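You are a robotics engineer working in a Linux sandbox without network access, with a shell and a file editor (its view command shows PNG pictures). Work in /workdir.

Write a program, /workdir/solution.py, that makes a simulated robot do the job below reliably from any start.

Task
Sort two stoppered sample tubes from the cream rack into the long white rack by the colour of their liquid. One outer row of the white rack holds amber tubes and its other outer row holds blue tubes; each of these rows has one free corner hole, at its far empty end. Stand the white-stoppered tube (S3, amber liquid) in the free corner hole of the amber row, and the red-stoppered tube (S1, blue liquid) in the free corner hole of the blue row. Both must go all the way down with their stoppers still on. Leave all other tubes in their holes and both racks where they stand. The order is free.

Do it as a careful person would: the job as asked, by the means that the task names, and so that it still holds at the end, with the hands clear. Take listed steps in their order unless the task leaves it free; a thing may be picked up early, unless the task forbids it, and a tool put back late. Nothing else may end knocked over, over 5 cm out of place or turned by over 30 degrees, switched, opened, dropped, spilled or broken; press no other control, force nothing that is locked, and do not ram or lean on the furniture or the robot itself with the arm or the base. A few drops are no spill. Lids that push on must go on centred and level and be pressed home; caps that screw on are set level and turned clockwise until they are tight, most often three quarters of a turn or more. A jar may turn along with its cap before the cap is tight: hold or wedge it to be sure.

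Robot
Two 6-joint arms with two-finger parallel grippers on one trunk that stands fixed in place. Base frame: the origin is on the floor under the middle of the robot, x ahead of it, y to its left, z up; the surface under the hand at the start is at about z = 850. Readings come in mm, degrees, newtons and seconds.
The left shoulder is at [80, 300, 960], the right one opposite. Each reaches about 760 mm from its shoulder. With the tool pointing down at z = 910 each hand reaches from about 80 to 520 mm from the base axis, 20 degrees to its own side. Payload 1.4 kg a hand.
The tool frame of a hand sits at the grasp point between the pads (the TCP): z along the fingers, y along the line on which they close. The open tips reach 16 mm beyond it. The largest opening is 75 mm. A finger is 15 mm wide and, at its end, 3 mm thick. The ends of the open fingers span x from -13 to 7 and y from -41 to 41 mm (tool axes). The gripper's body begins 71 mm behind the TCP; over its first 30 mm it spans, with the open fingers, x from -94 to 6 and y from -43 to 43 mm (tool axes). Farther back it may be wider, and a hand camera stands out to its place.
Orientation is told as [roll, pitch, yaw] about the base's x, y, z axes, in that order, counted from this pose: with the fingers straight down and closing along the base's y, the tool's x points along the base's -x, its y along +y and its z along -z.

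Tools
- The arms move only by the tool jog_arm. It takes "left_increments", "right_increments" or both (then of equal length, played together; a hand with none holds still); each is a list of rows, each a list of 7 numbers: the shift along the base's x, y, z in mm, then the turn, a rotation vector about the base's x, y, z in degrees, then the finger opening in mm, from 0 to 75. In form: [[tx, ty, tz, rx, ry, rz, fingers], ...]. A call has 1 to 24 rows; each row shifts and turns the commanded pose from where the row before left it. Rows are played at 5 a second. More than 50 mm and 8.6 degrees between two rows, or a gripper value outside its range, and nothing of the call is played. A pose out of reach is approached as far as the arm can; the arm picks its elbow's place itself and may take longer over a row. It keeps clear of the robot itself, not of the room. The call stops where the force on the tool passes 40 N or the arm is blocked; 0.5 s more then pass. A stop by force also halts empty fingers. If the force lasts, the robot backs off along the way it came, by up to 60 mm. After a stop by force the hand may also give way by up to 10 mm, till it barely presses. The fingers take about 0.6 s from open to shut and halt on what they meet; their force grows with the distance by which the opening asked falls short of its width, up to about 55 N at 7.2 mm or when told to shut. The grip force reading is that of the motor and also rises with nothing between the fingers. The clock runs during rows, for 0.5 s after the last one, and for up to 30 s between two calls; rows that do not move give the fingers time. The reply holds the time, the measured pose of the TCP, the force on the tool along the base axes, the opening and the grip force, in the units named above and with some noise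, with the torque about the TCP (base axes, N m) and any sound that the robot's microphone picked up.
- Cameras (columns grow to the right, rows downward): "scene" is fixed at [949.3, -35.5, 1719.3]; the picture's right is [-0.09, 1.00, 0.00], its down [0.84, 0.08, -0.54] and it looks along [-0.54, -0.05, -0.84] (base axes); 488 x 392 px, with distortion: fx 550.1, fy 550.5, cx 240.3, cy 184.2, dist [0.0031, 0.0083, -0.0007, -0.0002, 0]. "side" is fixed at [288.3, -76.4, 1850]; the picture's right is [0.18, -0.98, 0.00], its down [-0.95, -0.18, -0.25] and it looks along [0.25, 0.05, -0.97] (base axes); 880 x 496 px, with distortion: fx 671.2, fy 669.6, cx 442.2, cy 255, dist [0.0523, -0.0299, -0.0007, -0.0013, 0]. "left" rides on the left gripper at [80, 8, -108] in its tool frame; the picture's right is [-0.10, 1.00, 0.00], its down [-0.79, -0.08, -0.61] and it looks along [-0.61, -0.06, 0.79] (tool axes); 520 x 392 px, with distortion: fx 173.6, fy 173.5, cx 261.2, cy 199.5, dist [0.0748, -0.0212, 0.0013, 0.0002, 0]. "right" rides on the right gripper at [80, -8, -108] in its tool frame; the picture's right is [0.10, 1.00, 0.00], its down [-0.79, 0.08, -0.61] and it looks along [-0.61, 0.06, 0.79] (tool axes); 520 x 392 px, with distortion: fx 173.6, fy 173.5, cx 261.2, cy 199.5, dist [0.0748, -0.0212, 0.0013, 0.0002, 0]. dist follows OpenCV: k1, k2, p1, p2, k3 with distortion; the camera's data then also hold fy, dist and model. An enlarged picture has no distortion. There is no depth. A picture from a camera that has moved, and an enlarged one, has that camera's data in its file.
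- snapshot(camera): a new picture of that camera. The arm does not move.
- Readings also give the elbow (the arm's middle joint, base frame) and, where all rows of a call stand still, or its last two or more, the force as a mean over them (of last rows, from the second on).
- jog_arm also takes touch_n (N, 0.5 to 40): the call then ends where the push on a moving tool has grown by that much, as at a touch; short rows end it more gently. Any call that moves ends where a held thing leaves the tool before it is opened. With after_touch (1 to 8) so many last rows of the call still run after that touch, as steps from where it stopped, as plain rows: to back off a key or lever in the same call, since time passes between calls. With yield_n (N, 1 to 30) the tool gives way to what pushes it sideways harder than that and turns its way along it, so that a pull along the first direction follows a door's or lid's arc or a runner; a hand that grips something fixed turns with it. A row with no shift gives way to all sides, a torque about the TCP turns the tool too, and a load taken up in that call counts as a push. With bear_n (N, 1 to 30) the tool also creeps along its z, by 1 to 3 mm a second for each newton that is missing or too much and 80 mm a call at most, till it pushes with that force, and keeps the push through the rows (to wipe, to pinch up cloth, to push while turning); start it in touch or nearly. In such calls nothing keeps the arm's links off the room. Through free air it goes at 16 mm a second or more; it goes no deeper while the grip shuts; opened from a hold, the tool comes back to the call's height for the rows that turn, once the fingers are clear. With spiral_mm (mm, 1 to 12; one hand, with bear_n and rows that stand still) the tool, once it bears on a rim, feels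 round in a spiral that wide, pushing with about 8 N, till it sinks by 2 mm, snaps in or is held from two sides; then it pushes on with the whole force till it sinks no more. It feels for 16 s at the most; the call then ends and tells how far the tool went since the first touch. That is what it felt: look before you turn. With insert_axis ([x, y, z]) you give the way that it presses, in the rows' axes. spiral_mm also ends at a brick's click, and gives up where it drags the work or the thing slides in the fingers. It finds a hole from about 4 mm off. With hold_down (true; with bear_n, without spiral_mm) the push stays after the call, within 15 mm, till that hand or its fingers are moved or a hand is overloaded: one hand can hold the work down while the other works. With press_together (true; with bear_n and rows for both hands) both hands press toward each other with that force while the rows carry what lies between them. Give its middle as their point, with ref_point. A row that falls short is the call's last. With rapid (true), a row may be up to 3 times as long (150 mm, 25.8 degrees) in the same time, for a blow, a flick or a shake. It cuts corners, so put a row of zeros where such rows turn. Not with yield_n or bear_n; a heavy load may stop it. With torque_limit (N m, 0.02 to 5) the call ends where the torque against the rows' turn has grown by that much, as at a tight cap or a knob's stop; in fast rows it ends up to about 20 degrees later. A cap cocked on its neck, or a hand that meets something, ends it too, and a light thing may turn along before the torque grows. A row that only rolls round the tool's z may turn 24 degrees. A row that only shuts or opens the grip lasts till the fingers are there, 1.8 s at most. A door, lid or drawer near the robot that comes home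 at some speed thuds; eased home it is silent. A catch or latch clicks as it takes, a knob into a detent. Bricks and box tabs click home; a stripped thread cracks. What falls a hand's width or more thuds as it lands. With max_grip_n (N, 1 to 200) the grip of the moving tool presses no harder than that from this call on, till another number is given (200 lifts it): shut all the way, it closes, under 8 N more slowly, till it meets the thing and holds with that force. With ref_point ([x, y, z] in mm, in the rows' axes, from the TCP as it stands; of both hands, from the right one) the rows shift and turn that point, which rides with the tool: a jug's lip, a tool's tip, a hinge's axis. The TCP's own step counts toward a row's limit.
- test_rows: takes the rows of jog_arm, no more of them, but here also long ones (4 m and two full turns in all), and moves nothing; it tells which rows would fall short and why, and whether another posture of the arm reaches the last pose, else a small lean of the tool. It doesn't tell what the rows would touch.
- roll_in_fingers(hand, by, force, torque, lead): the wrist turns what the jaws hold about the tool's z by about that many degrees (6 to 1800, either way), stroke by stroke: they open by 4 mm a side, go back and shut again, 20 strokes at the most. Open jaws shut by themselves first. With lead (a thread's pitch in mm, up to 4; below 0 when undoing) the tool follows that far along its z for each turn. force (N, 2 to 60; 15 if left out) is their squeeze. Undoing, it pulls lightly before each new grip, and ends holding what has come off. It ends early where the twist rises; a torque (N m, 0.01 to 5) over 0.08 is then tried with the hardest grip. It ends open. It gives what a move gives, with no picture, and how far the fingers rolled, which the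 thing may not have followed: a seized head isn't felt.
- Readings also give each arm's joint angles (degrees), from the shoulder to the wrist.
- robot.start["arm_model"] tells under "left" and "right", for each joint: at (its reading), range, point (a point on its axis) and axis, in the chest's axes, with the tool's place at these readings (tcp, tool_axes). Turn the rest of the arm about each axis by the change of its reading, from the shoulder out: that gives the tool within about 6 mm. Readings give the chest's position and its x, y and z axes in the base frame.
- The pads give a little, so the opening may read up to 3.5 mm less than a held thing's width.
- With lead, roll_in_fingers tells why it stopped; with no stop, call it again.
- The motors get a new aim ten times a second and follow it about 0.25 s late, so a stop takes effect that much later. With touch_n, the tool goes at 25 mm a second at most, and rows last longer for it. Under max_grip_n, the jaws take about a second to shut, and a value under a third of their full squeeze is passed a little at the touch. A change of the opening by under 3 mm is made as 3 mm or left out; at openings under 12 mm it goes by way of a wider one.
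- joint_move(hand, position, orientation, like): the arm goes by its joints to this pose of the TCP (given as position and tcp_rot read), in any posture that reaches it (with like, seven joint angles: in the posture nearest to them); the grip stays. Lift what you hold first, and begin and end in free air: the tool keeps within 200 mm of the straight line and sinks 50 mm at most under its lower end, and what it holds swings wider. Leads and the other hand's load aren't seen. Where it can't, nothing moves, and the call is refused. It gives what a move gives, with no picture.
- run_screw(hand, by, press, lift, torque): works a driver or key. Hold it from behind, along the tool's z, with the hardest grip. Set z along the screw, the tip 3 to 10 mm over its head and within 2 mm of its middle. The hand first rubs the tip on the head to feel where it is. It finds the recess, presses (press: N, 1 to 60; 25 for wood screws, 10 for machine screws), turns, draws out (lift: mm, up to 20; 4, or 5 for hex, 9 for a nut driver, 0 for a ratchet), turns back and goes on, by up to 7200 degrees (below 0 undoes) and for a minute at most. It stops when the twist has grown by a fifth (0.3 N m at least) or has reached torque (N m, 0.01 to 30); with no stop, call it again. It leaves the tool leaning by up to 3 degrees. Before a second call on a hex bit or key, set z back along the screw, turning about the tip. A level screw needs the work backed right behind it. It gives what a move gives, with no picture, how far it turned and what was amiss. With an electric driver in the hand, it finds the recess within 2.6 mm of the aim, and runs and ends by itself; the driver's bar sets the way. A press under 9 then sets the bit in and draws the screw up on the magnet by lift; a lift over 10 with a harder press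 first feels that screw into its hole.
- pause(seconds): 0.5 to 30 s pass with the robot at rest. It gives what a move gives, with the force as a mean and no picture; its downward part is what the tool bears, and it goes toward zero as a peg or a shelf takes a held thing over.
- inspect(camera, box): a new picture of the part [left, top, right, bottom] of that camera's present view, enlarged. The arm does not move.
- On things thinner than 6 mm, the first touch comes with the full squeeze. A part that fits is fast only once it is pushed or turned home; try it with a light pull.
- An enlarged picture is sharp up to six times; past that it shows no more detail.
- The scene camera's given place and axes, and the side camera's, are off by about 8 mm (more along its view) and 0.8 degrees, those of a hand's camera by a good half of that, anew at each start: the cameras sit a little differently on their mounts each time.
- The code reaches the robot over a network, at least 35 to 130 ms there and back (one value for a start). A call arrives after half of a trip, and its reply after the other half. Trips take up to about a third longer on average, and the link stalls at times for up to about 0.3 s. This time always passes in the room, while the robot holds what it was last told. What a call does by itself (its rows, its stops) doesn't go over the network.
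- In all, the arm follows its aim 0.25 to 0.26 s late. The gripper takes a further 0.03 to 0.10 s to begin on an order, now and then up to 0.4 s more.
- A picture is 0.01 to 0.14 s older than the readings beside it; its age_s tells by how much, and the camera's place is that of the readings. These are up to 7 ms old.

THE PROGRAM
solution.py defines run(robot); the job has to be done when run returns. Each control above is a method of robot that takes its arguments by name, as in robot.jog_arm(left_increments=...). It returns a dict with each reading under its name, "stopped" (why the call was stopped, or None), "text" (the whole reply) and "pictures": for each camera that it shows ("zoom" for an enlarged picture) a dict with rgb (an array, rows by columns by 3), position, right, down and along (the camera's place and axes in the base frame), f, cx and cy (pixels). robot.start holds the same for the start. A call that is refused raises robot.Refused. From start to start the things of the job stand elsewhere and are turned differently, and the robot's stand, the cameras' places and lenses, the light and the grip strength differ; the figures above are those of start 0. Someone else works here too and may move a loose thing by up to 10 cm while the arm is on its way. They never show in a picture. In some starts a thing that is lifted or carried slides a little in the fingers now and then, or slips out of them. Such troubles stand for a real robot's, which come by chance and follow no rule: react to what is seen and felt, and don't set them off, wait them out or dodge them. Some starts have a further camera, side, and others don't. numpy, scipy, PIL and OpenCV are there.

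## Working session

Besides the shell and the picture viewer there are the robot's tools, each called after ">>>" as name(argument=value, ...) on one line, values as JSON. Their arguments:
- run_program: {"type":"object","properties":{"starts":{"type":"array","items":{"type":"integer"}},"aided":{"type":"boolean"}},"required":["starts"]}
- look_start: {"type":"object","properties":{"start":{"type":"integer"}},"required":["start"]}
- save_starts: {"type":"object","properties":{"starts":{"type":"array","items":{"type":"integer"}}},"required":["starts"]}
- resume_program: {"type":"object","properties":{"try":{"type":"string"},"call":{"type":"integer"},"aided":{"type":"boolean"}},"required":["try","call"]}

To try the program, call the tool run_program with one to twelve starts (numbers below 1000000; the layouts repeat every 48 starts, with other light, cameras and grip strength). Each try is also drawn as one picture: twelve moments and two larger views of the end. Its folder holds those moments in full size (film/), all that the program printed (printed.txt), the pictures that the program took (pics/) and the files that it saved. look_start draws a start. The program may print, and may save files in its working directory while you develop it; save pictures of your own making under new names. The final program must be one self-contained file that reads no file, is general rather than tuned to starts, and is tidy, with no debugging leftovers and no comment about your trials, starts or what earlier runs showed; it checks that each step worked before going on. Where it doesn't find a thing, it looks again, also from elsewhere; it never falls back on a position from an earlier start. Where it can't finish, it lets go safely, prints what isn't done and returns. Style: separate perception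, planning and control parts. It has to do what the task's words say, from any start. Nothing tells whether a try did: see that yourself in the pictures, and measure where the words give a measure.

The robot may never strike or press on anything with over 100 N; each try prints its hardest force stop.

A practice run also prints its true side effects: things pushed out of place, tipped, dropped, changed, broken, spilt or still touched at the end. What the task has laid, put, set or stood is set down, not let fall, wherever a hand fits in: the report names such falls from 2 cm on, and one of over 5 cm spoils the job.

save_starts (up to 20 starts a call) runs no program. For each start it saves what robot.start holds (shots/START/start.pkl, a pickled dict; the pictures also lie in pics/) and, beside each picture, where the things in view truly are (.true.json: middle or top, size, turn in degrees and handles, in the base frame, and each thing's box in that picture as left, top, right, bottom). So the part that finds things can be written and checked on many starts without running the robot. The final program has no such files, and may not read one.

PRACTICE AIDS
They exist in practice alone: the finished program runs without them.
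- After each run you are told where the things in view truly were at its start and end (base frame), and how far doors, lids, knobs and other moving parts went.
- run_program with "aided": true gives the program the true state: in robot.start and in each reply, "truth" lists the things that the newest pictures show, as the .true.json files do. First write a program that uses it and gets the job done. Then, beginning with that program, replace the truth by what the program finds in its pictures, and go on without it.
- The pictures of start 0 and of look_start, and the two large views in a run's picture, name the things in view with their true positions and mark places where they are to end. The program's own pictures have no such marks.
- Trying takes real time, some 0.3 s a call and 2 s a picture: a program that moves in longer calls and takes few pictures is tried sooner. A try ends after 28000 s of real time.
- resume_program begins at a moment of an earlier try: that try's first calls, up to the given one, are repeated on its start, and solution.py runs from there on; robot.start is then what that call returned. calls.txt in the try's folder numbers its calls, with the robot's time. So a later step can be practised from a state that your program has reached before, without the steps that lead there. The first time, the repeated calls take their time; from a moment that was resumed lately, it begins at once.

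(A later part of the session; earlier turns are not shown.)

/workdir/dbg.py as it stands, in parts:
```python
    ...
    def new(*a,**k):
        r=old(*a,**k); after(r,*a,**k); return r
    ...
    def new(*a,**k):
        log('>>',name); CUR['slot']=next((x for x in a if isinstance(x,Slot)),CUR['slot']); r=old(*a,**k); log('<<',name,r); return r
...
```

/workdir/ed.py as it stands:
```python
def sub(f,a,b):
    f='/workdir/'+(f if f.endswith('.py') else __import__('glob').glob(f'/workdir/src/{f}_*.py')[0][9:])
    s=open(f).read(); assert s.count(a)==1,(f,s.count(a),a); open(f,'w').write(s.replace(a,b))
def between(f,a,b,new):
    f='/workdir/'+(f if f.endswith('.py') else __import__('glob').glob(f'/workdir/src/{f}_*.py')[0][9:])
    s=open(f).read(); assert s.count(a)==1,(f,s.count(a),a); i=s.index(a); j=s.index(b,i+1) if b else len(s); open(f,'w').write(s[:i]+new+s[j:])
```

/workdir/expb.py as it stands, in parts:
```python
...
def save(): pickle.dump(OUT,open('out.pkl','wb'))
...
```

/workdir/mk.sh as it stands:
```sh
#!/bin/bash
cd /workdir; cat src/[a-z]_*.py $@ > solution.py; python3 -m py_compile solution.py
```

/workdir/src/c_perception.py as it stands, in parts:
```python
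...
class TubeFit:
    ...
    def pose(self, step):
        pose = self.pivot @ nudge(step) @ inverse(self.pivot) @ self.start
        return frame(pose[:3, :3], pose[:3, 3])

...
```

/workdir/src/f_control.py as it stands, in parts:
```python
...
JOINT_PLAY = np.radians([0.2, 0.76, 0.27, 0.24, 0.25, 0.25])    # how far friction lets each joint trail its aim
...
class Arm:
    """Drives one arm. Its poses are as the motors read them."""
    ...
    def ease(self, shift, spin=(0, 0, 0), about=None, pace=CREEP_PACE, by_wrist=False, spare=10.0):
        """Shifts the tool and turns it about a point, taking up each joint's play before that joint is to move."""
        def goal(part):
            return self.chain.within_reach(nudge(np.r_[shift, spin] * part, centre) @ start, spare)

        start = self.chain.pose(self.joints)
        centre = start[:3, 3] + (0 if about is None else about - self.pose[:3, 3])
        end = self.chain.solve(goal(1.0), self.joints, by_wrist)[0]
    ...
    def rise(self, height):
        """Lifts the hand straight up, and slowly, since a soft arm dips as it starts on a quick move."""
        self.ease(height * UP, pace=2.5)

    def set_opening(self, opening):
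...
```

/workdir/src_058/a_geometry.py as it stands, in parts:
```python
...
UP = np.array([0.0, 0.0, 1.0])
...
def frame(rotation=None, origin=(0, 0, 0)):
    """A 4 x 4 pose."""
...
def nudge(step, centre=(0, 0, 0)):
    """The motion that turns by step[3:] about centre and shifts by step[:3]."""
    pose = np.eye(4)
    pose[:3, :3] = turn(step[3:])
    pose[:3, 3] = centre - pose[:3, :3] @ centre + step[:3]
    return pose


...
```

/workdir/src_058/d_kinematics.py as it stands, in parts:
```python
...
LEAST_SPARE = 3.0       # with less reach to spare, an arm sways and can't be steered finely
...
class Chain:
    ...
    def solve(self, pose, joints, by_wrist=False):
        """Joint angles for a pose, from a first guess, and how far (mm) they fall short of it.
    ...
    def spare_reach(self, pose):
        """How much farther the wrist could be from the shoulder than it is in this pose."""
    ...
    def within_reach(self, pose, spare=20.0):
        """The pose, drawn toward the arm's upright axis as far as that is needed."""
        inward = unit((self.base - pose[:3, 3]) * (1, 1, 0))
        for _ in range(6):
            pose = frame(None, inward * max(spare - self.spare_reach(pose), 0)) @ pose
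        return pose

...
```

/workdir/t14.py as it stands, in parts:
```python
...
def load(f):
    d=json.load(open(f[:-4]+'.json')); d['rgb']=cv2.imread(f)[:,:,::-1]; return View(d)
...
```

>>> run_program(starts=[9,31,2,20,5,16])

```text
start 9: the program ran to its end; ended at 357 s after 275 calls; force stops 0; side effects: none; picture: runs/061_start9/film.png
truly, at the start (base frame, mm): sample tube middle [383.0, 154.0, 905.0], turned -90.0 degrees; white rack back row hole 15 top [592.0, -206.0, 887.0], turned -90.0 degrees; sample tube middle [383.0, 206.0, 905.0], turned -90.0 degrees; white rack front row hole 1 top [526.0, 6.0, 887.0], turned -90.0 degrees; tube stopper middle [383.0, 206.0, 957.0], turned -90.0 degrees; glass test tube middle [408.0, 179.0, 905.0], turned -90.0 degrees; cream tube rack middle [396.0, 140.0, 881.0], turned -90.0 degrees; tube stopper middle [383.0, 154.0, 957.0], turned -90.0 degrees; glass test tube middle [528.0, -206.0, 937.0], turned -90.0 degrees; glass test tube middle [408.0, 128.0, 905.0], turned -90.0 degrees; glass test tube middle [528.0, -191.0, 937.0], turned -90.0 degrees; glass test tube middle [528.0, -176.0, 937.0], turned -90.0 degrees; glass test tube middle [528.0, -161.0, 937.0], turned -90.0 degrees; glass test tube middle [527.0, -145.0, 937.0], turned -90.0 degrees; glass test tube middle [527.0, -130.0, 937.0], turned -90.0 degrees; blank tube middle [383.0, 76.0, 905.0], turned -90.0 degrees
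truly, at the end (base frame, mm): sample tube middle [383.0, 154.0, 905.0], turned -90.0 degrees; white rack back row hole 15 top [592.0, -206.0, 887.0], turned -90.0 degrees; sample tube middle [422.0, -47.0, 856.0], turned -135.0 degrees; white rack front row hole 1 top [526.0, 6.0, 887.0], turned -90.0 degrees; glass test tube middle [528.0, -206.0, 937.0], turned -90.0 degrees; glass test tube middle [528.0, -191.0, 937.0], turned -90.0 degrees; glass test tube middle [528.0, -176.0, 937.0], turned -90.0 degrees; glass test tube middle [528.0, -161.0, 937.0], turned -90.0 degrees; glass test tube middle [527.0, -145.0, 937.0], turned -90.0 degrees; vortex mixer speed dial middle [578.0, 548.0, 883.0], turned to 0.0 degrees (shut 0.0, open 140.0); vortex mixer mode dial middle [578.0, 603.0, 883.0], turned to 50.0 degrees (shut 0.0, open 100.0); glass test tube middle [527.0, -130.0, 937.0], turned -90.0 degrees; glass test tube middle [527.0, -115.0, 937.0], turned -90.0 degrees; vortex mixer cup middle [677.0, 575.0, 951.0], slid to -0.0 (shut 0.0, open 3.0); glass test tube middle [592.0, -99.0, 937.0], turned -90.0 degrees; vortex mixer middle [665.0, 575.0, 893.0], turned -90.0 degrees
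truly, parts that move: vortex mixer mode dial turns from 0 (shut) to 100 (open) degrees: 50 at the start, 50 to 50 on the way, 50 at the end; controller power switch turns from -9 (shut) to 9 (open) degrees: -9 at the start, -9 to -9 on the way, -9 at the end; vortex mixer speed dial turns from 0 (shut) to 140 (open) degrees: 0 at the start, 0 to 0 on the way, 0 at the end; vortex mixer cup slides from 0 (shut) to 3 (open) mm: -0 at the start, -0 to -0 on the way, -0 at the end; colorimeter filter dial turns from 0 (shut) to 110 (open) degrees: 0 at the start, 0 to 0 on the way, 0 at the end; controller reset button slides from 0 (shut) to 2 (open) mm: -0 at the start, -0 to -0 on the way, -0 at the end; controller mode selector turns from 0 (shut) to 60 (open) degrees: 0 at the start, 0 to 0 on the way, 0 at the end; colorimeter lid turns from 0 (shut) to 100 (open) degrees: -0 at the start, -0 to -0 on the way, -0 at the end
lay
forced
forced
forced
S1 (blue, red stopper) is NOT in its hole
S3 (amber, white stopper) is NOT in its hole

start 31: the program ran to its end; ended at 370 s after 299 calls; force stops 0; side effects: none; picture: runs/061_start31/film.png
truly, at the start (base frame, mm): sample tube middle [574.0, 254.0, 905.0], turned -90.0 degrees; white rack back row hole 15 top [784.0, -106.0, 887.0], turned -90.0 degrees; sample tube middle [574.0, 306.0, 905.0], turned -90.0 degrees; white rack front row hole 1 top [718.0, 106.0, 887.0], turned -90.0 degrees; tube stopper middle [574.0, 306.0, 957.0], turned -90.0 degrees; tube stopper middle [574.0, 254.0, 957.0], turned -90.0 degrees; cream tube rack middle [587.0, 240.0, 881.0], turned -90.0 degrees; glass test tube middle [599.0, 279.0, 905.0], turned -90.0 degrees; glass test tube middle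 [599.0, 228.0, 905.0], turned -90.0 degrees; blank tube middle [574.0, 176.0, 905.0], turned -90.0 degrees; controller power switch middle [637.0, -544.0, 913.0], turned to -9.0 degrees (shut -9.0, open 9.0); glass test tube middle [720.0, -106.0, 937.0], turned -90.0 degrees; glass test tube middle [720.0, -91.0, 937.0], turned -90.0 degrees; controller test button middle [635.0, -609.0, 909.0], slid to -0.0 (shut 0.0, open 2.0); vortex mixer speed dial middle [578.0, 648.0, 883.0], turned to 0.0 degrees (shut 0.0, open 140.0); glass test tube middle [720.0, -76.0, 937.0], turned -90.0 degrees
truly, at the end (base frame, mm): sample tube middle [574.0, 254.0, 905.0], turned -90.0 degrees; white rack back row hole 15 top [784.0, -106.0, 887.0], turned -90.0 degrees; sample tube middle [458.0, 51.0, 856.0], turned -125.0 degrees; white rack front row hole 1 top [718.0, 106.0, 887.0], turned -90.0 degrees; controller power switch middle [637.0, -544.0, 913.0], turned to -9.0 degrees (shut -9.0, open 9.0); vortex mixer speed dial middle [578.0, 648.0, 883.0], turned to 0.0 degrees (shut 0.0, open 140.0); vortex mixer mode dial middle [578.0, 703.0, 883.0], turned to 50.0 degrees (shut 0.0, open 100.0); controller test button middle [635.0, -609.0, 909.0], slid to -0.0 (shut 0.0, open 2.0); vortex mixer cup middle [677.0, 675.0, 951.0], slid to -0.0 (shut 0.0, open 3.0); vortex mixer middle [665.0, 675.0, 893.0], turned -90.0 degrees; controller reset button middle [633.0, -654.0, 909.0], slid to -0.0 (shut 0.0, open 2.0); tube stopper middle [573.0, 254.0, 957.0], turned -90.0 degrees; glass test tube middle [720.0, -106.0, 937.0], turned -90.0 degrees; colorimeter filter dial middle [614.0, 834.0, 921.0], turned to 0.0 degrees (shut 0.0, open 110.0); colorimeter power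 switch middle [579.0, 830.0, 881.0], turned to -9.0 degrees (shut -9.0, open 9.0); glass test tube middle [720.0, -91.0, 937.0], turned -90.0 degrees
truly, parts that move: controller power switch turns from -9 (shut) to 9 (open) degrees: -9 at the start, -9 to -9 on the way, -9 at the end; controller test button slides from 0 (shut) to 2 (open) mm: -0 at the start, -0 to -0 on the way, -0 at the end; vortex mixer speed dial turns from 0 (shut) to 140 (open) degrees: 0 at the start, 0 to 0 on the way, 0 at the end; vortex mixer mode dial turns from 0 (shut) to 100 (open) degrees: 50 at the start, 50 to 50 on the way, 50 at the end; controller reset button slides from 0 (shut) to 2 (open) mm: -0 at the start, -0 to -0 on the way, -0 at the end; colorimeter power switch turns from -9 (shut) to 9 (open) degrees: -9 at the start, -9 to -9 on the way, -9 at the end; colorimeter filter dial turns from 0 (shut) to 110 (open) degrees: 0 at the start, 0 to 0 on the way, 0 at the end; vortex mixer cup slides from 0 (shut) to 3 (open) mm: -0 at the start, -0 to -0 on the way, -0 at the end
lay
forced
forced
forced
S1 (blue, red stopper) is NOT in its hole
S3 (amber, white stopper) is NOT in its hole

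start 2: the program ran to its end; ended at 627 s after 623 calls; force stops 0; side effects: none; picture: runs/061_start2/film.png
truly, at the start (base frame, mm): sample tube middle [437.0, 247.0, 905.0], turned -90.0 degrees; white rack back row hole 15 top [647.0, -114.0, 887.0], turned -90.0 degrees; sample tube middle [437.0, 299.0, 905.0], turned -90.0 degrees; white rack front row hole 1 top [581.0, 98.0, 887.0], turned -90.0 degrees; tube stopper middle [437.0, 299.0, 957.0], turned -90.0 degrees; tube stopper middle [437.0, 247.0, 957.0], turned -90.0 degrees; glass test tube middle [462.0, 272.0, 905.0], turned -90.0 degrees; cream tube rack middle [450.0, 233.0, 881.0], turned -90.0 degrees; glass test tube middle [462.0, 221.0, 905.0], turned -90.0 degrees; blank tube middle [437.0, 169.0, 905.0], turned -90.0 degrees; glass test tube middle [583.0, -114.0, 937.0], turned -90.0 degrees; glass test tube middle [583.0, -99.0, 937.0], turned -90.0 degrees; glass test tube middle [583.0, -84.0, 937.0], turned -90.0 degrees; glass test tube middle [583.0, -69.0, 937.0], turned -90.0 degrees; glass test tube middle [582.0, -53.0, 937.0], turned -90.0 degrees; glass test tube middle [582.0, -38.0, 937.0], turned -90.0 degrees
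truly, at the end (base frame, mm): sample tube middle [646.0, -115.0, 937.0], turned -127.0 degrees; white rack back row hole 15 top [647.0, -114.0, 887.0], turned -90.0 degrees; sample tube middle [582.0, 98.0, 937.0], turned -88.0 degrees; white rack front row hole 1 top [581.0, 98.0, 887.0], turned -90.0 degrees; tube stopper middle [645.0, -115.0, 989.0], turned -127.0 degrees; glass test tube middle [583.0, -114.0, 937.0], turned -90.0 degrees; glass test tube middle [583.0, -99.0, 937.0], turned -90.0 degrees; controller power switch middle [637.0, -594.0, 913.0], turned to -9.0 degrees (shut -9.0, open 9.0); glass test tube middle [583.0, -84.0, 937.0], turned -90.0 degrees; glass test tube middle [583.0, -69.0, 937.0], turned -90.0 degrees; glass test tube middle [463.0, 272.0, 905.0], turned -91.0 degrees; glass test tube middle [582.0, -53.0, 937.0], turned -90.0 degrees; controller test button middle [635.0, -659.0, 909.0], slid to -0.0 (shut 0.0, open 2.0); glass test tube middle [582.0, -38.0, 937.0], turned -90.0 degrees; glass test tube middle [582.0, -23.0, 937.0], turned -90.0 degrees; cream tube rack middle [451.0, 232.0, 881.0], turned -91.0 degrees
truly, parts that move: controller power switch turns from -9 (shut) to 9 (open) degrees: -9 at the start, -9 to -9 on the way, -9 at the end; vortex mixer mode dial turns from 0 (shut) to 100 (open) degrees: 50 at the start, 50 to 50 on the way, 50 at the end; controller test button slides from 0 (shut) to 2 (open) mm: -0 at the start, -0 to -0 on the way, -0 at the end; vortex mixer speed dial turns from 0 (shut) to 140 (open) degrees: 0 at the start, 0 to 0 on the way, 0 at the end; vortex mixer cup slides from 0 (shut) to 3 (open) mm: -0 at the start, -0 to -0 on the way, -0 at the end; colorimeter filter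 dial turns from 0 (shut) to 110 (open) degrees: 0 at the start, 0 to 0 on the way, 0 at the end; colorimeter power switch turns from -9 (shut) to 9 (open) degrees: -9 at the start, -9 to -9 on the way, -9 at the end; colorimeter read button slides from 0 (shut) to 2 (open) mm: -0 at the start, -0 to -0 on the way, -0 at the end
slide
the tube has slid in the fingers and is put back
the tube has slid in the fingers and is put back
S1 (blue, red stopper) is in its hole
S3 (amber, white stopper) is in its hole

start 20: the program ran to its end; ended at 690 s after 630 calls; force stops 0; side effects: none; picture: runs/061_start20/film.png
truly, at the start (base frame, mm): sample tube middle [437.0, 136.0, 905.0], turned -90.0 degrees; white rack back row hole 15 top [647.0, -225.0, 887.0], turned -90.0 degrees; sample tube middle [437.0, 188.0, 905.0], turned -90.0 degrees; white rack front row hole 1 top [581.0, -13.0, 887.0], turned -90.0 degrees; tube stopper middle [437.0, 188.0, 957.0], turned -90.0 degrees; glass test tube middle [462.0, 161.0, 905.0], turned -90.0 degrees; tube stopper middle [437.0, 136.0, 957.0], turned -90.0 degrees; cream tube rack middle [450.0, 122.0, 881.0], turned -90.0 degrees; glass test tube middle [462.0, 110.0, 905.0], turned -90.0 degrees; glass test tube middle [583.0, -225.0, 937.0], turned -90.0 degrees; glass test tube middle [583.0, -210.0, 937.0], turned -90.0 degrees; glass test tube middle [583.0, -195.0, 937.0], turned -90.0 degrees; glass test tube middle [583.0, -180.0, 937.0], turned -90.0 degrees; glass test tube middle [582.0, -164.0, 937.0], turned -90.0 degrees; blank tube middle [437.0, 58.0, 905.0], turned -90.0 degrees; glass test tube middle [582.0, -149.0, 937.0], turned -90.0 degrees
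truly, at the end (base frame, mm): sample tube middle [647.0, -225.0, 937.0], turned -137.0 degrees; white rack back row hole 15 top [647.0, -225.0, 887.0], turned -90.0 degrees; sample tube middle [581.0, -12.0, 937.0], turned -128.0 degrees; white rack front row hole 1 top [581.0, -13.0, 887.0], turned -90.0 degrees; tube stopper middle [647.0, -224.0, 989.0], turned -137.0 degrees; glass test tube middle [583.0, -225.0, 937.0], turned -90.0 degrees; glass test tube middle [583.0, -210.0, 937.0], turned -90.0 degrees; glass test tube middle [583.0, -195.0, 937.0], turned -90.0 degrees; glass test tube middle [583.0, -180.0, 937.0], turned -90.0 degrees; vortex mixer speed dial middle [578.0, 598.0, 883.0], turned to 0.0 degrees (shut 0.0, open 140.0); glass test tube middle [582.0, -164.0, 937.0], turned -90.0 degrees; vortex mixer mode dial middle [578.0, 653.0, 883.0], turned to 50.0 degrees (shut 0.0, open 100.0); glass test tube middle [582.0, -149.0, 937.0], turned -90.0 degrees; glass test tube middle [582.0, -134.0, 937.0], turned -90.0 degrees; vortex mixer cup middle [677.0, 625.0, 951.0], slid to -0.0 (shut 0.0, open 3.0); controller power switch middle [637.0, -594.0, 913.0], turned to -9.0 degrees (shut -9.0, open 9.0)
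truly, parts that move: vortex mixer mode dial turns from 0 (shut) to 100 (open) degrees: 50 at the start, 50 to 50 on the way, 50 at the end; vortex mixer speed dial turns from 0 (shut) to 140 (open) degrees: 0 at the start, 0 to 0 on the way, 0 at the end; colorimeter power switch turns from -9 (shut) to 9 (open) degrees: -9 at the start, -9 to -9 on the way, -9 at the end; colorimeter filter dial turns from 0 (shut) to 110 (open) degrees: 0 at the start, 0 to 0 on the way, 0 at the end; controller test button slides from 0 (shut) to 2 (open) mm: -0 at the start, -0 to -0 on the way, -0 at the end; controller reset button slides from 0 (shut) to 2 (open) mm: -0 at the start, -0 to -0 on the way, -0 at the end; controller power switch turns from -9 (shut) to 9 (open) degrees: -9 at the start, -9 to -9 on the way, -9 at the end; colorimeter read button slides from 0 (shut) to 2 (open) mm: -0 at the start, -0 to -0 on the way, -0 at the end
slide
the tube has slid in the fingers and is put back
the tube has slid in the fingers and is put back
S1 (blue, red stopper) is in its hole
S3 (amber, white stopper) is in its hole

start 5: the program ran to its end; ended at 1002 s after 877 calls; force stops 0; side effects: spilled 24 ml or g; something was spilt; picture: runs/061_start5/film.png
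truly, at the start (base frame, mm): sample tube middle [611.0, 104.0, 905.0], turned -90.0 degrees; white rack back row hole 15 top [821.0, -256.0, 887.0], turned -90.0 degrees; sample tube middle [611.0, 156.0, 905.0], turned -90.0 degrees; white rack front row hole 1 top [755.0, -44.0, 887.0], turned -90.0 degrees; vortex mixer speed dial middle [578.0, 498.0, 883.0], turned to 0.0 degrees (shut 0.0, open 140.0); tube stopper middle [611.0, 156.0, 957.0], turned -90.0 degrees; glass test tube middle [636.0, 129.0, 905.0], turned -90.0 degrees; tube stopper middle [611.0, 104.0, 957.0], turned -90.0 degrees; vortex mixer mode dial middle [578.0, 553.0, 883.0], turned to 50.0 degrees (shut 0.0, open 100.0); cream tube rack middle [624.0, 90.0, 881.0], turned -90.0 degrees; glass test tube middle [636.0, 78.0, 905.0], turned -90.0 degrees; blank tube middle [611.0, 26.0, 905.0], turned -90.0 degrees; vortex mixer middle [665.0, 525.0, 893.0], turned -90.0 degrees; vortex mixer cup middle [677.0, 525.0, 951.0], slid to -0.0 (shut 0.0, open 3.0); glass test tube middle [757.0, -256.0, 937.0], turned -90.0 degrees; glass test tube middle [757.0, -241.0, 937.0], turned -90.0 degrees
truly, at the end (base frame, mm): sample tube middle [830.0, -252.0, 937.0], turned -118.0 degrees; white rack back row hole 15 top [829.0, -252.0, 887.0], turned -88.0 degrees; sample tube middle [759.0, -41.0, 937.0], turned -88.0 degrees; white rack front row hole 1 top [759.0, -41.0, 887.0], turned -88.0 degrees; vortex mixer mode dial middle [578.0, 553.0, 883.0], turned to 50.0 degrees (shut 0.0, open 100.0); vortex mixer speed dial middle [578.0, 498.0, 883.0], turned to 0.0 degrees (shut 0.0, open 140.0); colorimeter power switch middle [579.0, 680.0, 881.0], turned to -9.0 degrees (shut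 -9.0, open 9.0); vortex mixer cup middle [677.0, 525.0, 951.0], slid to -0.0 (shut 0.0, open 3.0); glass test tube middle [763.0, -260.0, 937.0], turned -85.0 degrees; vortex mixer middle [665.0, 525.0, 893.0], turned -90.0 degrees; glass test tube middle [765.0, -241.0, 938.0], turned -70.0 degrees; glass test tube middle [765.0, -226.0, 938.0], turned -106.0 degrees; glass test tube middle [764.0, -207.0, 937.0], turned -70.0 degrees; glass test tube middle [763.0, -194.0, 938.0], turned -106.0 degrees; glass test tube middle [763.0, -177.0, 937.0], turned -70.0 degrees; tube stopper middle [831.0, -251.0, 989.0], turned -118.0 degrees
truly, parts that move: vortex mixer speed dial turns from 0 (shut) to 140 (open) degrees: 0 at the start, 0 to 0 on the way, 0 at the end; vortex mixer mode dial turns from 0 (shut) to 100 (open) degrees: 50 at the start, 50 to 50 on the way, 50 at the end; vortex mixer cup slides from 0 (shut) to 3 (open) mm: -0 at the start, -0 to -0 on the way, -0 at the end; colorimeter power switch turns from -9 (shut) to 9 (open) degrees: -9 at the start, -9 to -9 on the way, -9 at the end; controller power switch turns from -9 (shut) to 9 (open) degrees: -9 at the start, -9 to -9 on the way, -9 at the end; controller test button slides from 0 (shut) to 2 (open) mm: -0 at the start, -0 to -0 on the way, -0 at the end; controller reset button slides from 0 (shut) to 2 (open) mm: -0 at the start, -0 to -0 on the way, -0 at the end; colorimeter lid turns from 0 (shut) to 100 (open) degrees: -0 at the start, -0 to -0 on the way, -0 at the end
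slide
the tube has slid in the fingers and is put back
the tube has slid in the fingers and is put back
S1 (blue, red stopper) is in its hole
S3 (amber, white stopper) is in its hole

start 16: the program ran to its end; ended at 747 s after 761 calls; force stops 0; side effects: none; picture: runs/061_start16/film.png
truly, at the start (base frame, mm): sample tube middle [437.0, 281.0, 905.0], turned -90.0 degrees; white rack back row hole 15 top [647.0, -79.0, 887.0], turned -90.0 degrees; sample tube middle [437.0, 333.0, 905.0], turned -90.0 degrees; white rack front row hole 1 top [581.0, 133.0, 887.0], turned -90.0 degrees; cream tube rack middle [450.0, 267.0, 881.0], turned -90.0 degrees; tube stopper middle [437.0, 281.0, 957.0], turned -90.0 degrees; tube stopper middle [437.0, 333.0, 957.0], turned -90.0 degrees; glass test tube middle [462.0, 306.0, 905.0], turned -90.0 degrees; glass test tube middle [462.0, 255.0, 905.0], turned -90.0 degrees; blank tube middle [437.0, 203.0, 905.0], turned -90.0 degrees; glass test tube middle [583.0, -79.0, 937.0], turned -90.0 degrees; glass test tube middle [583.0, -64.0, 937.0], turned -90.0 degrees; glass test tube middle [583.0, -49.0, 937.0], turned -90.0 degrees; glass test tube middle [583.0, -34.0, 937.0], turned -90.0 degrees; glass test tube middle [582.0, -18.0, 937.0], turned -90.0 degrees; glass test tube middle [582.0, -3.0, 937.0], turned -90.0 degrees
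truly, at the end (base frame, mm): sample tube middle [647.0, -80.0, 937.0], turned -123.0 degrees; white rack back row hole 15 top [647.0, -79.0, 887.0], turned -90.0 degrees; sample tube middle [581.0, 132.0, 937.0], turned -106.0 degrees; white rack front row hole 1 top [581.0, 133.0, 887.0], turned -90.0 degrees; vortex mixer speed dial middle [578.0, 598.0, 883.0], turned to 0.0 degrees (shut 0.0, open 140.0); vortex mixer mode dial middle [578.0, 653.0, 883.0], turned to 50.0 degrees (shut 0.0, open 100.0); vortex mixer cup middle [677.0, 625.0, 951.0], slid to -0.0 (shut 0.0, open 3.0); controller power switch middle [637.0, -594.0, 913.0], turned to -9.0 degrees (shut -9.0, open 9.0); glass test tube middle [462.0, 305.0, 905.0], turned -90.0 degrees; tube stopper middle [648.0, -81.0, 989.0], turned -123.0 degrees; glass test tube middle [583.0, -79.0, 937.0], turned -90.0 degrees; vortex mixer middle [665.0, 625.0, 893.0], turned -90.0 degrees; colorimeter filter dial middle [614.0, 784.0, 921.0], turned to 0.0 degrees (shut 0.0, open 110.0); colorimeter power switch middle [579.0, 780.0, 881.0], turned to -9.0 degrees (shut -9.0, open 9.0); glass test tube middle [583.0, -64.0, 937.0], turned -90.0 degrees; glass test tube middle [583.0, -49.0, 937.0], turned -90.0 degrees
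truly, parts that move: controller power switch turns from -9 (shut) to 9 (open) degrees: -9 at the start, -9 to -9 on the way, -9 at the end; vortex mixer mode dial turns from 0 (shut) to 100 (open) degrees: 50 at the start, 50 to 50 on the way, 50 at the end; vortex mixer speed dial turns from 0 (shut) to 140 (open) degrees: 0 at the start, 0 to 0 on the way, 0 at the end; colorimeter power switch turns from -9 (shut) to 9 (open) degrees: -9 at the start, -9 to -9 on the way, -9 at the end; colorimeter filter dial turns from 0 (shut) to 110 (open) degrees: 0 at the start, 0 to 0 on the way, 0 at the end; colorimeter read button slides from 0 (shut) to 2 (open) mm: -0 at the start, -0 to -0 on the way, -0 at the end; vortex mixer cup slides from 0 (shut) to 3 (open) mm: -0 at the start, -0 to -0 on the way, -0 at the end
slide
the tube has slid in the fingers and is put back
the tube has slid in the fingers and is put back
S1 (blue, red stopper) is in its hole
S3 (amber, white stopper) is in its hole
```

```bash
cd /workdir && grep -v "^\[[0-9]*\]  *t[ur][bi]" runs/061_start5/log.txt > /tmp/l.txt; grep -n ">>\|TROUBLE\|TEXT\|STOP\|GRIP\|plan" /tmp/l.txt | cut -c1-110 | tail -48
```

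```text
89:[203] plan left 269 (68, 0) True
90:[203] plan right 54 (78, -16) True
92:[209] plan right 57 (76, -16) True
93:[209] >> pick
100:[222] GRIP 11.4 7.0
105:[231] GRIP 11.2 22.4
107:[234] GRIP 11.4 7.7
109:[237] GRIP 11.4 6.3
112:[242] GRIP 11.2 21.6
114:[245] GRIP 11.0 24.0
116:[248] GRIP 11.4 7.5
118:[249] >> lift_out
130:[266] >> place
135:[275] >> swing
150:[315] >> align
153:[322] TROUBLE the right camera doesn't see the white rack where it should be [0.14, 0.08, 0.14]
154:[331] TROUBLE the right camera doesn't see the white rack where it should be [0.38, 0.32, 0.19, 0.15, 0.45
155:[340] TROUBLE the right camera doesn't see the white rack where it should be [0.38, 0.38, 0.2, 0.35, 0.34]
188:[452] plan left inf (64, 0) False
189:[452] plan right 106 (74, 0) True
191:[456] plan right 108 (74, 0) True
192:[456] >> pick
199:[469] GRIP 11.9 7.4
201:[472] GRIP 11.7 11.9
203:[475] GRIP 11.9 7.0
205:[478] GRIP 11.9 6.1
208:[483] GRIP 11.7 7.8
210:[486] GRIP 11.4 12.7
212:[489] GRIP 11.7 7.6
214:[490] >> lift_out
249:[594] TROUBLE the tube has slid in the fingers and is put back None
259:[615] plan left inf (64, 0) False
260:[615] plan right 111 (74, 0) True
262:[620] plan right 112 (74, 0) True
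263:[620] >> pick
271:[635] GRIP 11.7 20.1
273:[638] GRIP 12.1 7.1
275:[641] GRIP 12.1 5.9
277:[644] GRIP 11.7 19.0
279:[647] GRIP 11.7 20.6
281:[650] GRIP 12.1 7.5
283:[651] >> lift_out
294:[666] >> place
299:[676] >> swing
316:[722] >> align
319:[728] TROUBLE the right camera doesn't see the white rack where it should be [0.0]
320:[737] TROUBLE the right camera doesn't see the white rack where it should be [0.09, 0.29, 0.43, 0.42, 0.44
321:[745] TROUBLE the right camera doesn't see the white rack where it should be [0.34, 0.6, 0.38]
```

```bash
cd /workdir && sed -n '294,400p' /tmp/l.txt | cut -c1-175 | sed 's/ aim \[0\.\? 0\.\?\]//'
```

```text
[666] >> place
[669] r white [0.33, 0.92] tip [-368.3 -15.2 90.1] lean [34.2 4.] lead [3.4 -1.5 -4.6] w 12.1 spare 17 place [790. -160.1 844.9] tilt [-0.7 -2.6 0.]
[672] held 72.3 [-7.7 -5.7 84.7] z 1112 12.1 7.5
[676] l white [0.6, 0.97] grip pt [-360.3 340.6 244.9] pitch 65.2 lead [1.4 -1.9 -4.8] w 75.0 spare 20 place [789. -148.1 842.4] tilt [0.7 -1.9 0.]
[676] placing right 122 p94 a0 now 72 spare 12 rel 37
[676] >> swing
[680] held 72.9 [-7.1 -5.2 85.] z 936 12.1 7.2
[683] held 72.1 [-7.5 -5.6 84.8] z 933 12.1 7.1
[686] held 72.7 [-7. -5.2 85.] z 929 12.1 6.8
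[689] held 72.6 [-6.9 -5.1 85.1] z 925 12.1 7.4
[692] held 72.4 [-6.8 -5. 85.1] z 921 12.1 7.4
[695] held 72.6 [-6.9 -5.1 85.] z 917 12.1 7.2
[698] held 72.3 [-7.5 -5.6 84.8] z 916 12.1 7.3
[701] held 76.2 [-7.7 -5.7 84.] z 912 12.1 7.5
[704] held 79.6 [-7.6 -5.6 83.5] z 909 12.1 7.2
[707] held 83.0 [-6.4 -4.8 83.6] z 905 12.1 7.1
[710] held 88.7 [-6.4 -4.7 82.6] z 899 12.1 7.2
[713] held 92.5 [-6.2 -4.6 82.1] z 895 12.1 7.3
[716] held 94.1 [-6. -4.5 81.9] z 892 12.1 7.8
[719] held 95.0 [-6.1 -4.6 81.7] z 904 12.1 7.4
[719] << swing None
[722] r white [0.37, 0.9] tip [-381.8 -27.5 109.] lean [48.9 3.6] lead [3. 0.5 -5.] w 12.1 spare 20 place [789.6 -158.5 844.1] tilt [-0.9 -2.5 0.]
[722] >> align
[724] r white [0.93] tip [-203.3 -19. 79.9] lean [31.8 2.3] lead [2.5 1.9 -5.5] w 12.1 spare 17 
[726] held 94.9 [-6.1 -4.6 81.7] z 1097 12.1 7.3
[728] TROUBLE the right camera doesn't see the white rack where it should be [0.0]
[737] TROUBLE the right camera doesn't see the white rack where it should be [0.09, 0.29, 0.43, 0.42, 0.44]
[745] TROUBLE the right camera doesn't see the white rack where it should be [0.34, 0.6, 0.38]
[750] << align None
[750] placing right 156 p95 a0 now 95 spare 4 rel 37
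[763] M -6.0 g dz -10.9 z 10.0 off [-3.1 -0.4] g [-2.4 -0.6] tip [-3.2 -0.4] in [-6.3 -4.7 81.6] sp 4 sq 7.4 low 36 [65. 70.] [0 94 79]
[770] M -1.2 g dz -2.1 z 8.7 off [-1.6 0.1] g [-1.1 -0.1] tip [-1.6 0.1] in [-6.3 -4.7 81.6] sp 3 sq 7.1 low 37 [62. 63.] [9 80 95]
[777] M -0.8 g dz -1.4 z 7.0 off [-0.3 0.1] g [-0.4 0.3] tip [-0.3 0.1] in [-6.3 -4.7 81.6] sp 3 sq 6.9 low 37 [64. 59.] [0 94 81]
[784] M -3.3 g dz -2.3 z 4.3 off [-1.1 0.3] g [-0.9 0.4] tip [-1.1 0.3] in [-6.3 -4.8 81.7] sp 4 sq 7.5 low 37 [61. 67.] [0 80 94]
[791] M -2.2 g dz 2.0 z 5.5 off [0.5 -0.7] g [-0.2 -0.5] tip [0.5 -0.7] in [-6.3 -4.8 81.6] sp 4 sq 7.1 low 38 [63. 62.] [0 94 81]
[798] M -2.7 g dz -4.1 z 2.6 off [-0.8 -0.6] g [-0.9 -0.1] tip [-0.8 -0.6] in [-6.3 -4.8 81.7] sp 4 sq 7.7 low 37 [66. 61.] [0 81 93]
[798] << hover None
[805] M -3.7 g dz -1.9 z -0.1 off [0.3 -0.9] g [-0.1 -0.6] tip [0.1 -0.6] in [-6.3 -4.8 81.6] sp 4 sq 6.9 low 38 [58. 70.] [1 93 80]
[812] M -2.5 g dz -1.8 z -2.0 off [0.4 0.4] g [-0. 0.7] tip [0.2 0.2] in [-6.3 -4.8 81.5] sp 4 sq 7.4 low 38 [66. 62.] [28 78 92]
[819] M -2.2 g dz -0.4 z -2.7 off [0.4 0.] g [0. -0.2] tip [0.2 -0.1] in [-6.3 -4.8 81.5] sp 5 sq 7.0 low 38 [65. 67.] [25 93 78]
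[826] M -2.2 - dz -0.6 z -3.6 off [0.2 0.] g [-0.1 -0.1] tip [-0.2 0.1] in [-6.3 -4.8 81.4] sp 5 sq 6.7 low 38 [67. 61.] [28 79 94]
[833] M -2.2 g dz -4.5 z -7.2 off [0.3 -0.1] g [0.2 -0.2] tip [-0.3 0.] in [-6.3 -4.8 81.5] sp 4 sq 7.6 low 37 [63. 69.] [30 94 78]
[840] M -2.1 g dz -0.9 z -7.4 off [0.2 0.1] g [0. -0.1] tip [0.1 -0.] in [-6.3 -4.8 81.4] sp 5 sq 7.5 low 37 [67. 59.] [29 78 94]
[840] << descend True
[847] M -6.0 g dz -13.5 z -21.1 off [-0.1 -0.4] g [0.3 -0.5] tip [-0.8 -0.4] in [-6.3 -4.8 81.5] sp 6 sq 7.8 low 37 [45. 70.] [18 96 79]
[854] M -5.8 g dz -4.0 z -26.7 off [0.3 0.4] g [0.3 0.4] tip [-0.3 0.5] in [-6.3 -4.8 81.5] sp 7 sq 7.5 low 37 [51. 41.] [15 80 95]
[861] M -2.1 g dz 0.3 z -25.3 off [0.7 -0.3] g [0.5 -0.2] tip [0.3 -0.2] in [-6.3 -4.8 81.6] sp 8 sq 7.4 low 37 [25. 62.] [22 97 79]
[865] M -2.9 - dz -3.1 z -28.6 off [0.6 -0.4] g [0.6 -0.3] tip [0.3 -0.2] in [-6.1 -4.6 81.7] sp 8 sq 7.2 low 37 [33. 49.] [48 79]
[865] << descend True
[865] << descend True
[868] l white [0.98] grip pt [-359.6 331.4 244.3] pitch 65.5 lead [1.7 0.9 -4.5] w 75.0 spare 22 
[869] standing (array([0. , 0. , 0.9]), array([0.4, 0.1]))
[869] << let_go None
[870] SLOW 41.22673177719116
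[870] << place None
[871] SLOW 42.687509536743164
[873] r white [0.49, 0.79] grip pt [-242.5 2.5 183.4] pitch 44.7 lead [3. -0.5 -5.2] w 26.0 spare 17 place [796.3 -154.1 843.6] tilt [-1. -2.4 0.]
[874] standing (array([-0. , 0.1, 1.3]), array([-0.1, 0.6]))
[875] SLOW 44.77965593338013
[877] real 1602
```

```bash
cd /workdir && sed -n '840,877p' runs/061_start5/calls.txt | awk '{printf "%s:%s:%s ", $1,$2,$4}'; ls runs/061_start5/pics/*.png | tail -22 | xargs -n1 basename | tr '\n' ' '; python3 - <<'E'
from PIL import Image,ImageDraw
import glob,os
fs=sorted(glob.glob('runs/061_start5/pics/*.png'),key=lambda f:int(os.path.basename(f).split('_')[0]))[-16:]
W=Image.new('RGB',(4*450,4*340))
for i,f in enumerate(fs):
    im=Image.open(f).convert('RGB').resize((450,340)); ImageDraw.Draw(im).text((3,3),os.path.basename(f),fill=(255,255,0)); W.paste(im,(i%4*450,i//4*340))
W.save('/tmp/v.png')
E
```

```text
840:951.8:inspect 841:954.6:jog_arm 842:954.7:inspect 843:954.9:inspect 844:958.8:jog_arm 845:958.9:inspect 846:959.1:inspect 847:959.2:inspect 848:962.0:jog_arm 849:962.2:inspect 850:962.3:inspect 851:966.2:jog_arm 852:966.3:inspect 853:966.5:inspect 854:966.7:inspect 855:968.5:jog_arm 856:968.6:inspect 857:968.7:inspect 858:972.6:jog_arm 859:972.7:inspect 860:972.9:inspect 861:973.1:inspect 862:975.1:jog_arm 863:975.2:inspect 864:975.3:inspect 865:975.5:inspect 866:976.6:jog_arm 867:980.5:jog_arm 868:980.5:inspect 869:980.8:inspect 870:985.5:jog_arm 871:990.4:jog_arm 872:990.5:snapshot 873:992.3:inspect 874:992.5:inspect 875:998.1:jog_arm 876:999.1:jog_arm 877:1002.1:jog_arm 898_zoom.png 900_zoom.png 901_zoom.png 902_zoom.png 904_zoom.png 905_zoom.png 907_zoom.png 908_zoom.png 909_zoom.png 911_zoom.png 912_zoom.png 914_zoom.png 915_zoom.png 916_zoom.png 918_zoom.png 919_zoom.png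 920_zoom.png 923_zoom.png 924_zoom.png 928_right.png 929_zoom.png 930_zoom.png 
```

View /tmp/v.png

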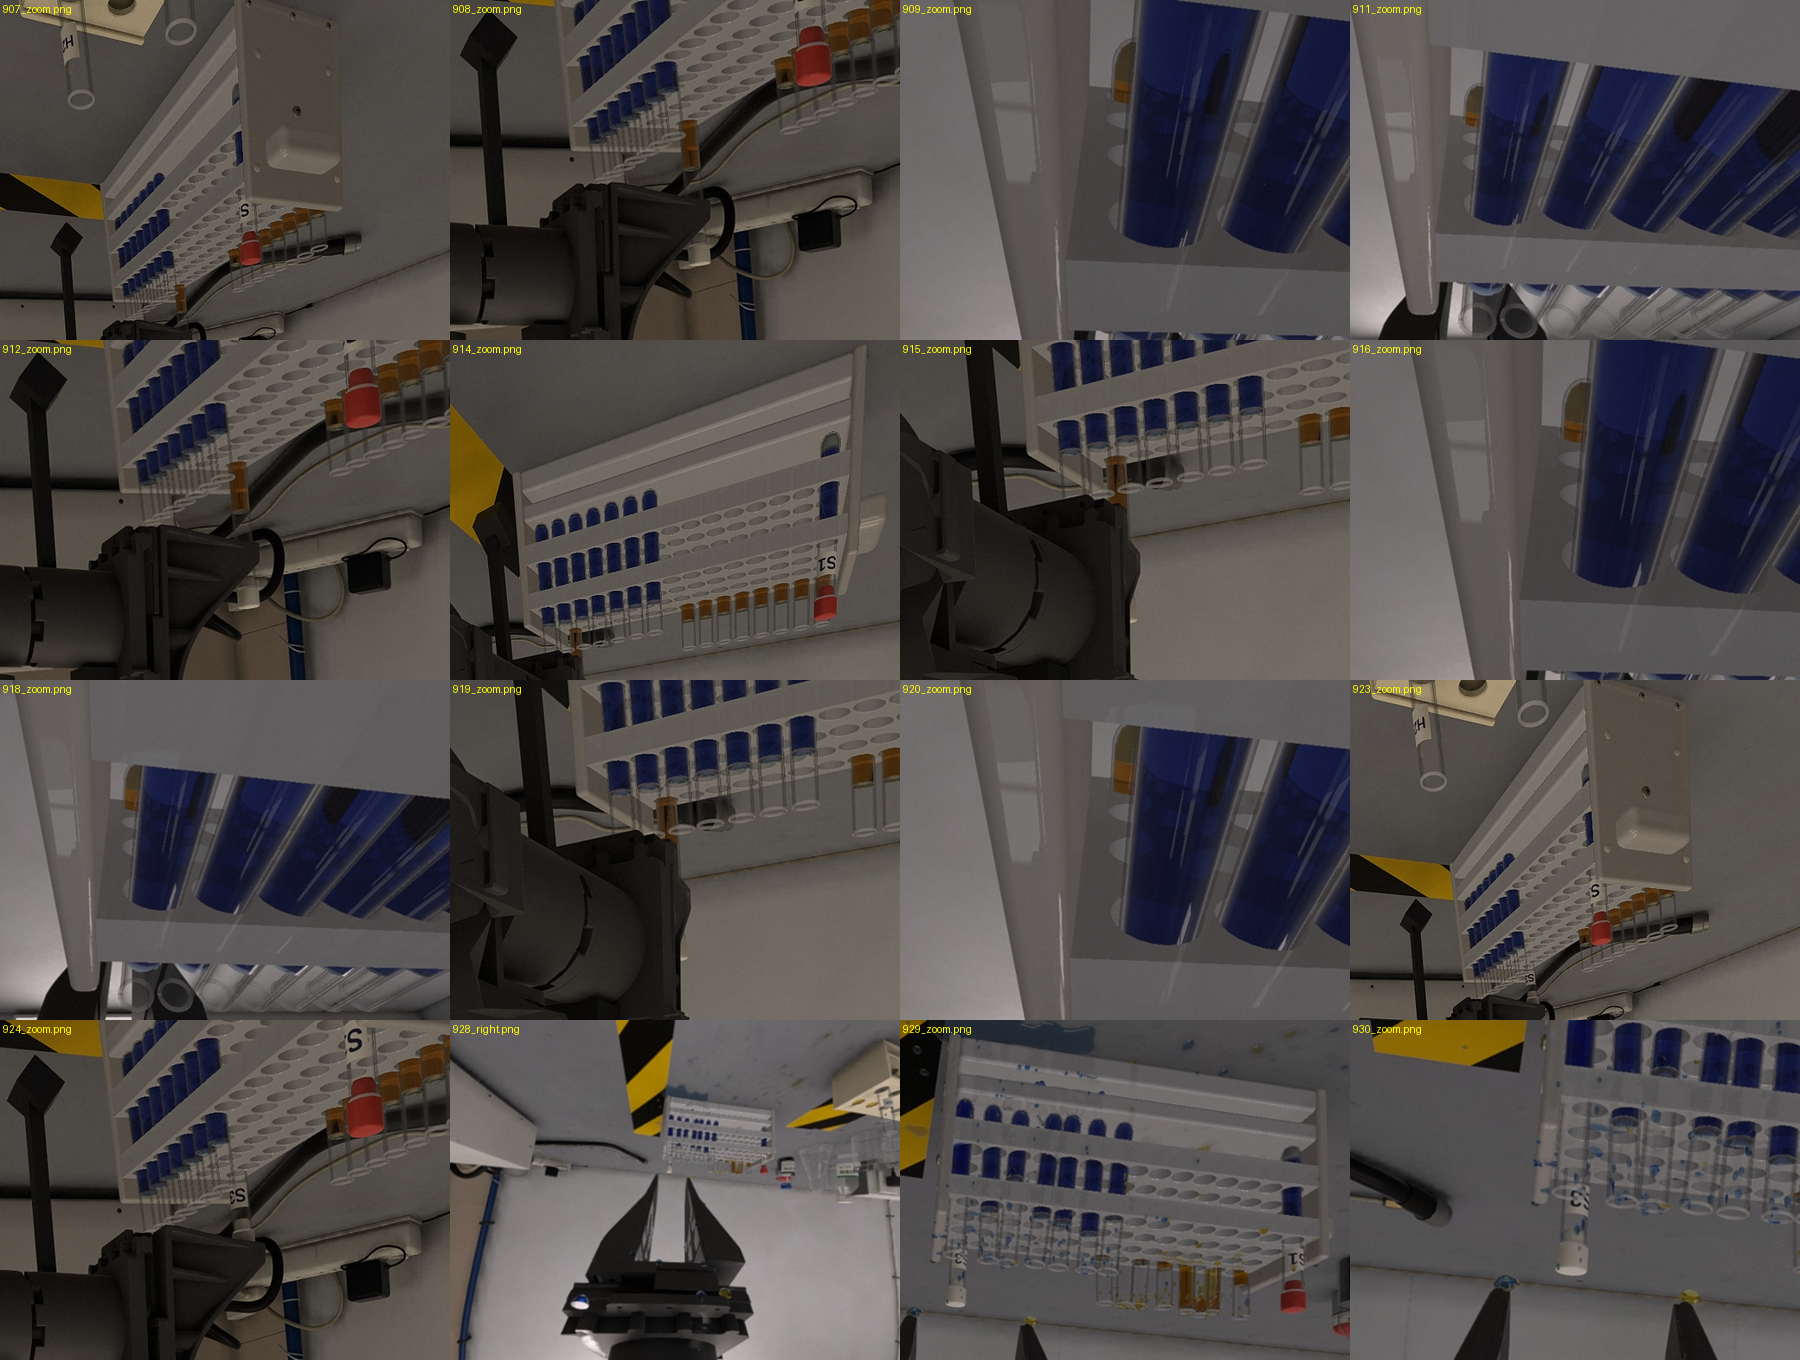

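```bash
cd /workdir && cat > x_rise.py <<'E'


MODE='old'
def run(robot):
    st=pickle.load(open('/workdir/shots/5/start.pkl','rb')); now=robot.start
    class R:
        start={**st,**{k:v for k,v in now.items() if k not in('pictures','arm_model')}}
        def __getattr__(s,n): return getattr(robot,n)
    arm=Arm(R(),'right'); arm.opening=26.0
    ch=arm.chain; j=arm.joints
    d=ch.solve(frame(None,-3*UP)@ch.pose(j),j)[0]-j
    arm.slack=JOINT_PLAY*np.clip(d/np.radians(.05),-1,1)
    print('joints',np.degrees(j),'spare',round(ch.spare_reach(ch.pose(j)),1),'z',arm.pose[2,3])
    old=arm.play
    def play(c,**o):
        print('aims',[np.degrees(ch.solve(p,j)[0]-j)[1:4].round(1).tolist() for p in c[:5]]); t=time.time(); old(c,**o); print('real',round(time.time()-t,1))
    arm.play=play
    if MODE=='old': arm.ease(45*UP,pace=2.5)
    else: arm.rise(45.0)
    print(arm.pose[:3,3])
E
./mk.sh dbg.py x_rise.py
```

```text
(no output)
```

>>> resume_program(try="061_start5", call=869)

```text
start 5: the program ran to its end; ended at 985 s after 1 calls; force stops 0; side effects: spilled 37 ml or g; something was spilt; picture: runs/062_start5/film.png
truly, at the start (base frame, mm): sample tube middle [611.0, 104.0, 905.0], turned -90.0 degrees; white rack back row hole 15 top [821.0, -256.0, 887.0], turned -90.0 degrees; sample tube middle [611.0, 156.0, 905.0], turned -90.0 degrees; white rack front row hole 1 top [755.0, -44.0, 887.0], turned -90.0 degrees; vortex mixer speed dial middle [578.0, 498.0, 883.0], turned to 0.0 degrees (shut 0.0, open 140.0); tube stopper middle [611.0, 156.0, 957.0], turned -90.0 degrees; glass test tube middle [636.0, 129.0, 905.0], turned -90.0 degrees; tube stopper middle [611.0, 104.0, 957.0], turned -90.0 degrees; vortex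 mixer mode dial middle [578.0, 553.0, 883.0], turned to 50.0 degrees (shut 0.0, open 100.0); cream tube rack middle [624.0, 90.0, 881.0], turned -90.0 degrees; glass test tube middle [636.0, 78.0, 905.0], turned -90.0 degrees; blank tube middle [611.0, 26.0, 905.0], turned -90.0 degrees; vortex mixer middle [665.0, 525.0, 893.0], turned -90.0 degrees; vortex mixer cup middle [677.0, 525.0, 951.0], slid to -0.0 (shut 0.0, open 3.0); glass test tube middle [757.0, -256.0, 937.0], turned -90.0 degrees; glass test tube middle [757.0, -241.0, 937.0], turned -90.0 degrees
truly, at the end (base frame, mm): sample tube middle [821.0, -257.0, 937.0], turned -124.0 degrees; white rack back row hole 15 top [821.0, -256.0, 887.0], turned -90.0 degrees; sample tube middle [755.0, -44.0, 937.0], turned -89.0 degrees; white rack front row hole 1 top [755.0, -44.0, 887.0], turned -90.0 degrees; tube stopper middle [822.0, -258.0, 989.0], turned -124.0 degrees; glass test tube middle [755.0, -245.0, 938.0], turned -72.0 degrees; glass test tube middle [754.0, -259.0, 937.0], turned -88.0 degrees; glass test tube middle [757.0, -228.0, 938.0], turned -90.0 degrees; glass test tube middle [756.0, -211.0, 937.0], turned -82.0 degrees; glass test tube middle [757.0, -194.0, 938.0], turned -78.0 degrees; glass test tube middle [755.0, -184.0, 940.0], turned -111.0 degrees; glass test tube middle [756.0, -165.0, 937.0], turned -71.0 degrees; glass test tube middle [820.0, -153.0, 937.0], turned -72.0 degrees; glass test tube middle [821.0, -136.0, 942.0], turned -71.0 degrees; glass test tube middle [819.0, -127.0, 937.0], turned -72.0 degrees; glass test tube middle [821.0, -109.0, 937.0], turned -72.0 degrees
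truly, parts that move: vortex mixer speed dial turns from 0 (shut) to 140 (open) degrees: 0 at the start, 0 to 0 on the way, 0 at the end; vortex mixer mode dial turns from 0 (shut) to 100 (open) degrees: 50 at the start, 50 to 50 on the way, 50 at the end; vortex mixer cup slides from 0 (shut) to 3 (open) mm: -0 at the start, -0 to -0 on the way, -0 at the end; colorimeter power switch turns from -9 (shut) to 9 (open) degrees: -9 at the start, -9 to -9 on the way, -9 at the end; controller power switch turns from -9 (shut) to 9 (open) degrees: -9 at the start, -9 to -9 on the way, -9 at the end; controller test button slides from 0 (shut) to 2 (open) mm: -0 at the start, -0 to -0 on the way, -0 at the end; controller reset button slides from 0 (shut) to 2 (open) mm: -0 at the start, -0 to -0 on the way, -0 at the end; colorimeter lid turns from 0 (shut) to 100 (open) degrees: -0 at the start, -0 to -0 on the way, -0 at the end
joints [  3.   71.1  37.4 -21.6  90.1   2. ] spare 7.4 z 994.5
aims [[-0.0, 0.3, -0.2], [-0.8, 0.3, -0.2], [-2.4, 2.9, -1.3], [-2.7, 2.9, -0.5], [-2.9, 2.7, -0.2]]
real 86.1
[ 812.7 -260.  1035.3]
```

```bash
cd /workdir && python3 - <<'E'
from ed import *
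sub('f','''        self.ease(height * UP, pace=2.5)
''','''        self.ease(height * UP, pace=2.5, spare=LEAST_SPARE)
''')
sub('f','''        def goal(part):
            return self.chain.within_reach(nudge(np.r_[shift, spin] * part, centre) @ start, spare)

        start = self.chain.pose(self.joints)
''','''        def goal(part):     # a stretched arm is drawn in by degrees, since a jerk of its elbow dips the hand
            return self.chain.within_reach(nudge(np.r_[shift, spin] * part, centre) @ start, spare - lack * (1 - part))

        start = self.chain.pose(self.joints)
        lack = max(spare - self.chain.spare_reach(start), 0)
''')
sub('x_rise.py',"MODE='old'","MODE='new'")
E
./mk.sh dbg.py x_rise.py
```

```text
(no output)
```

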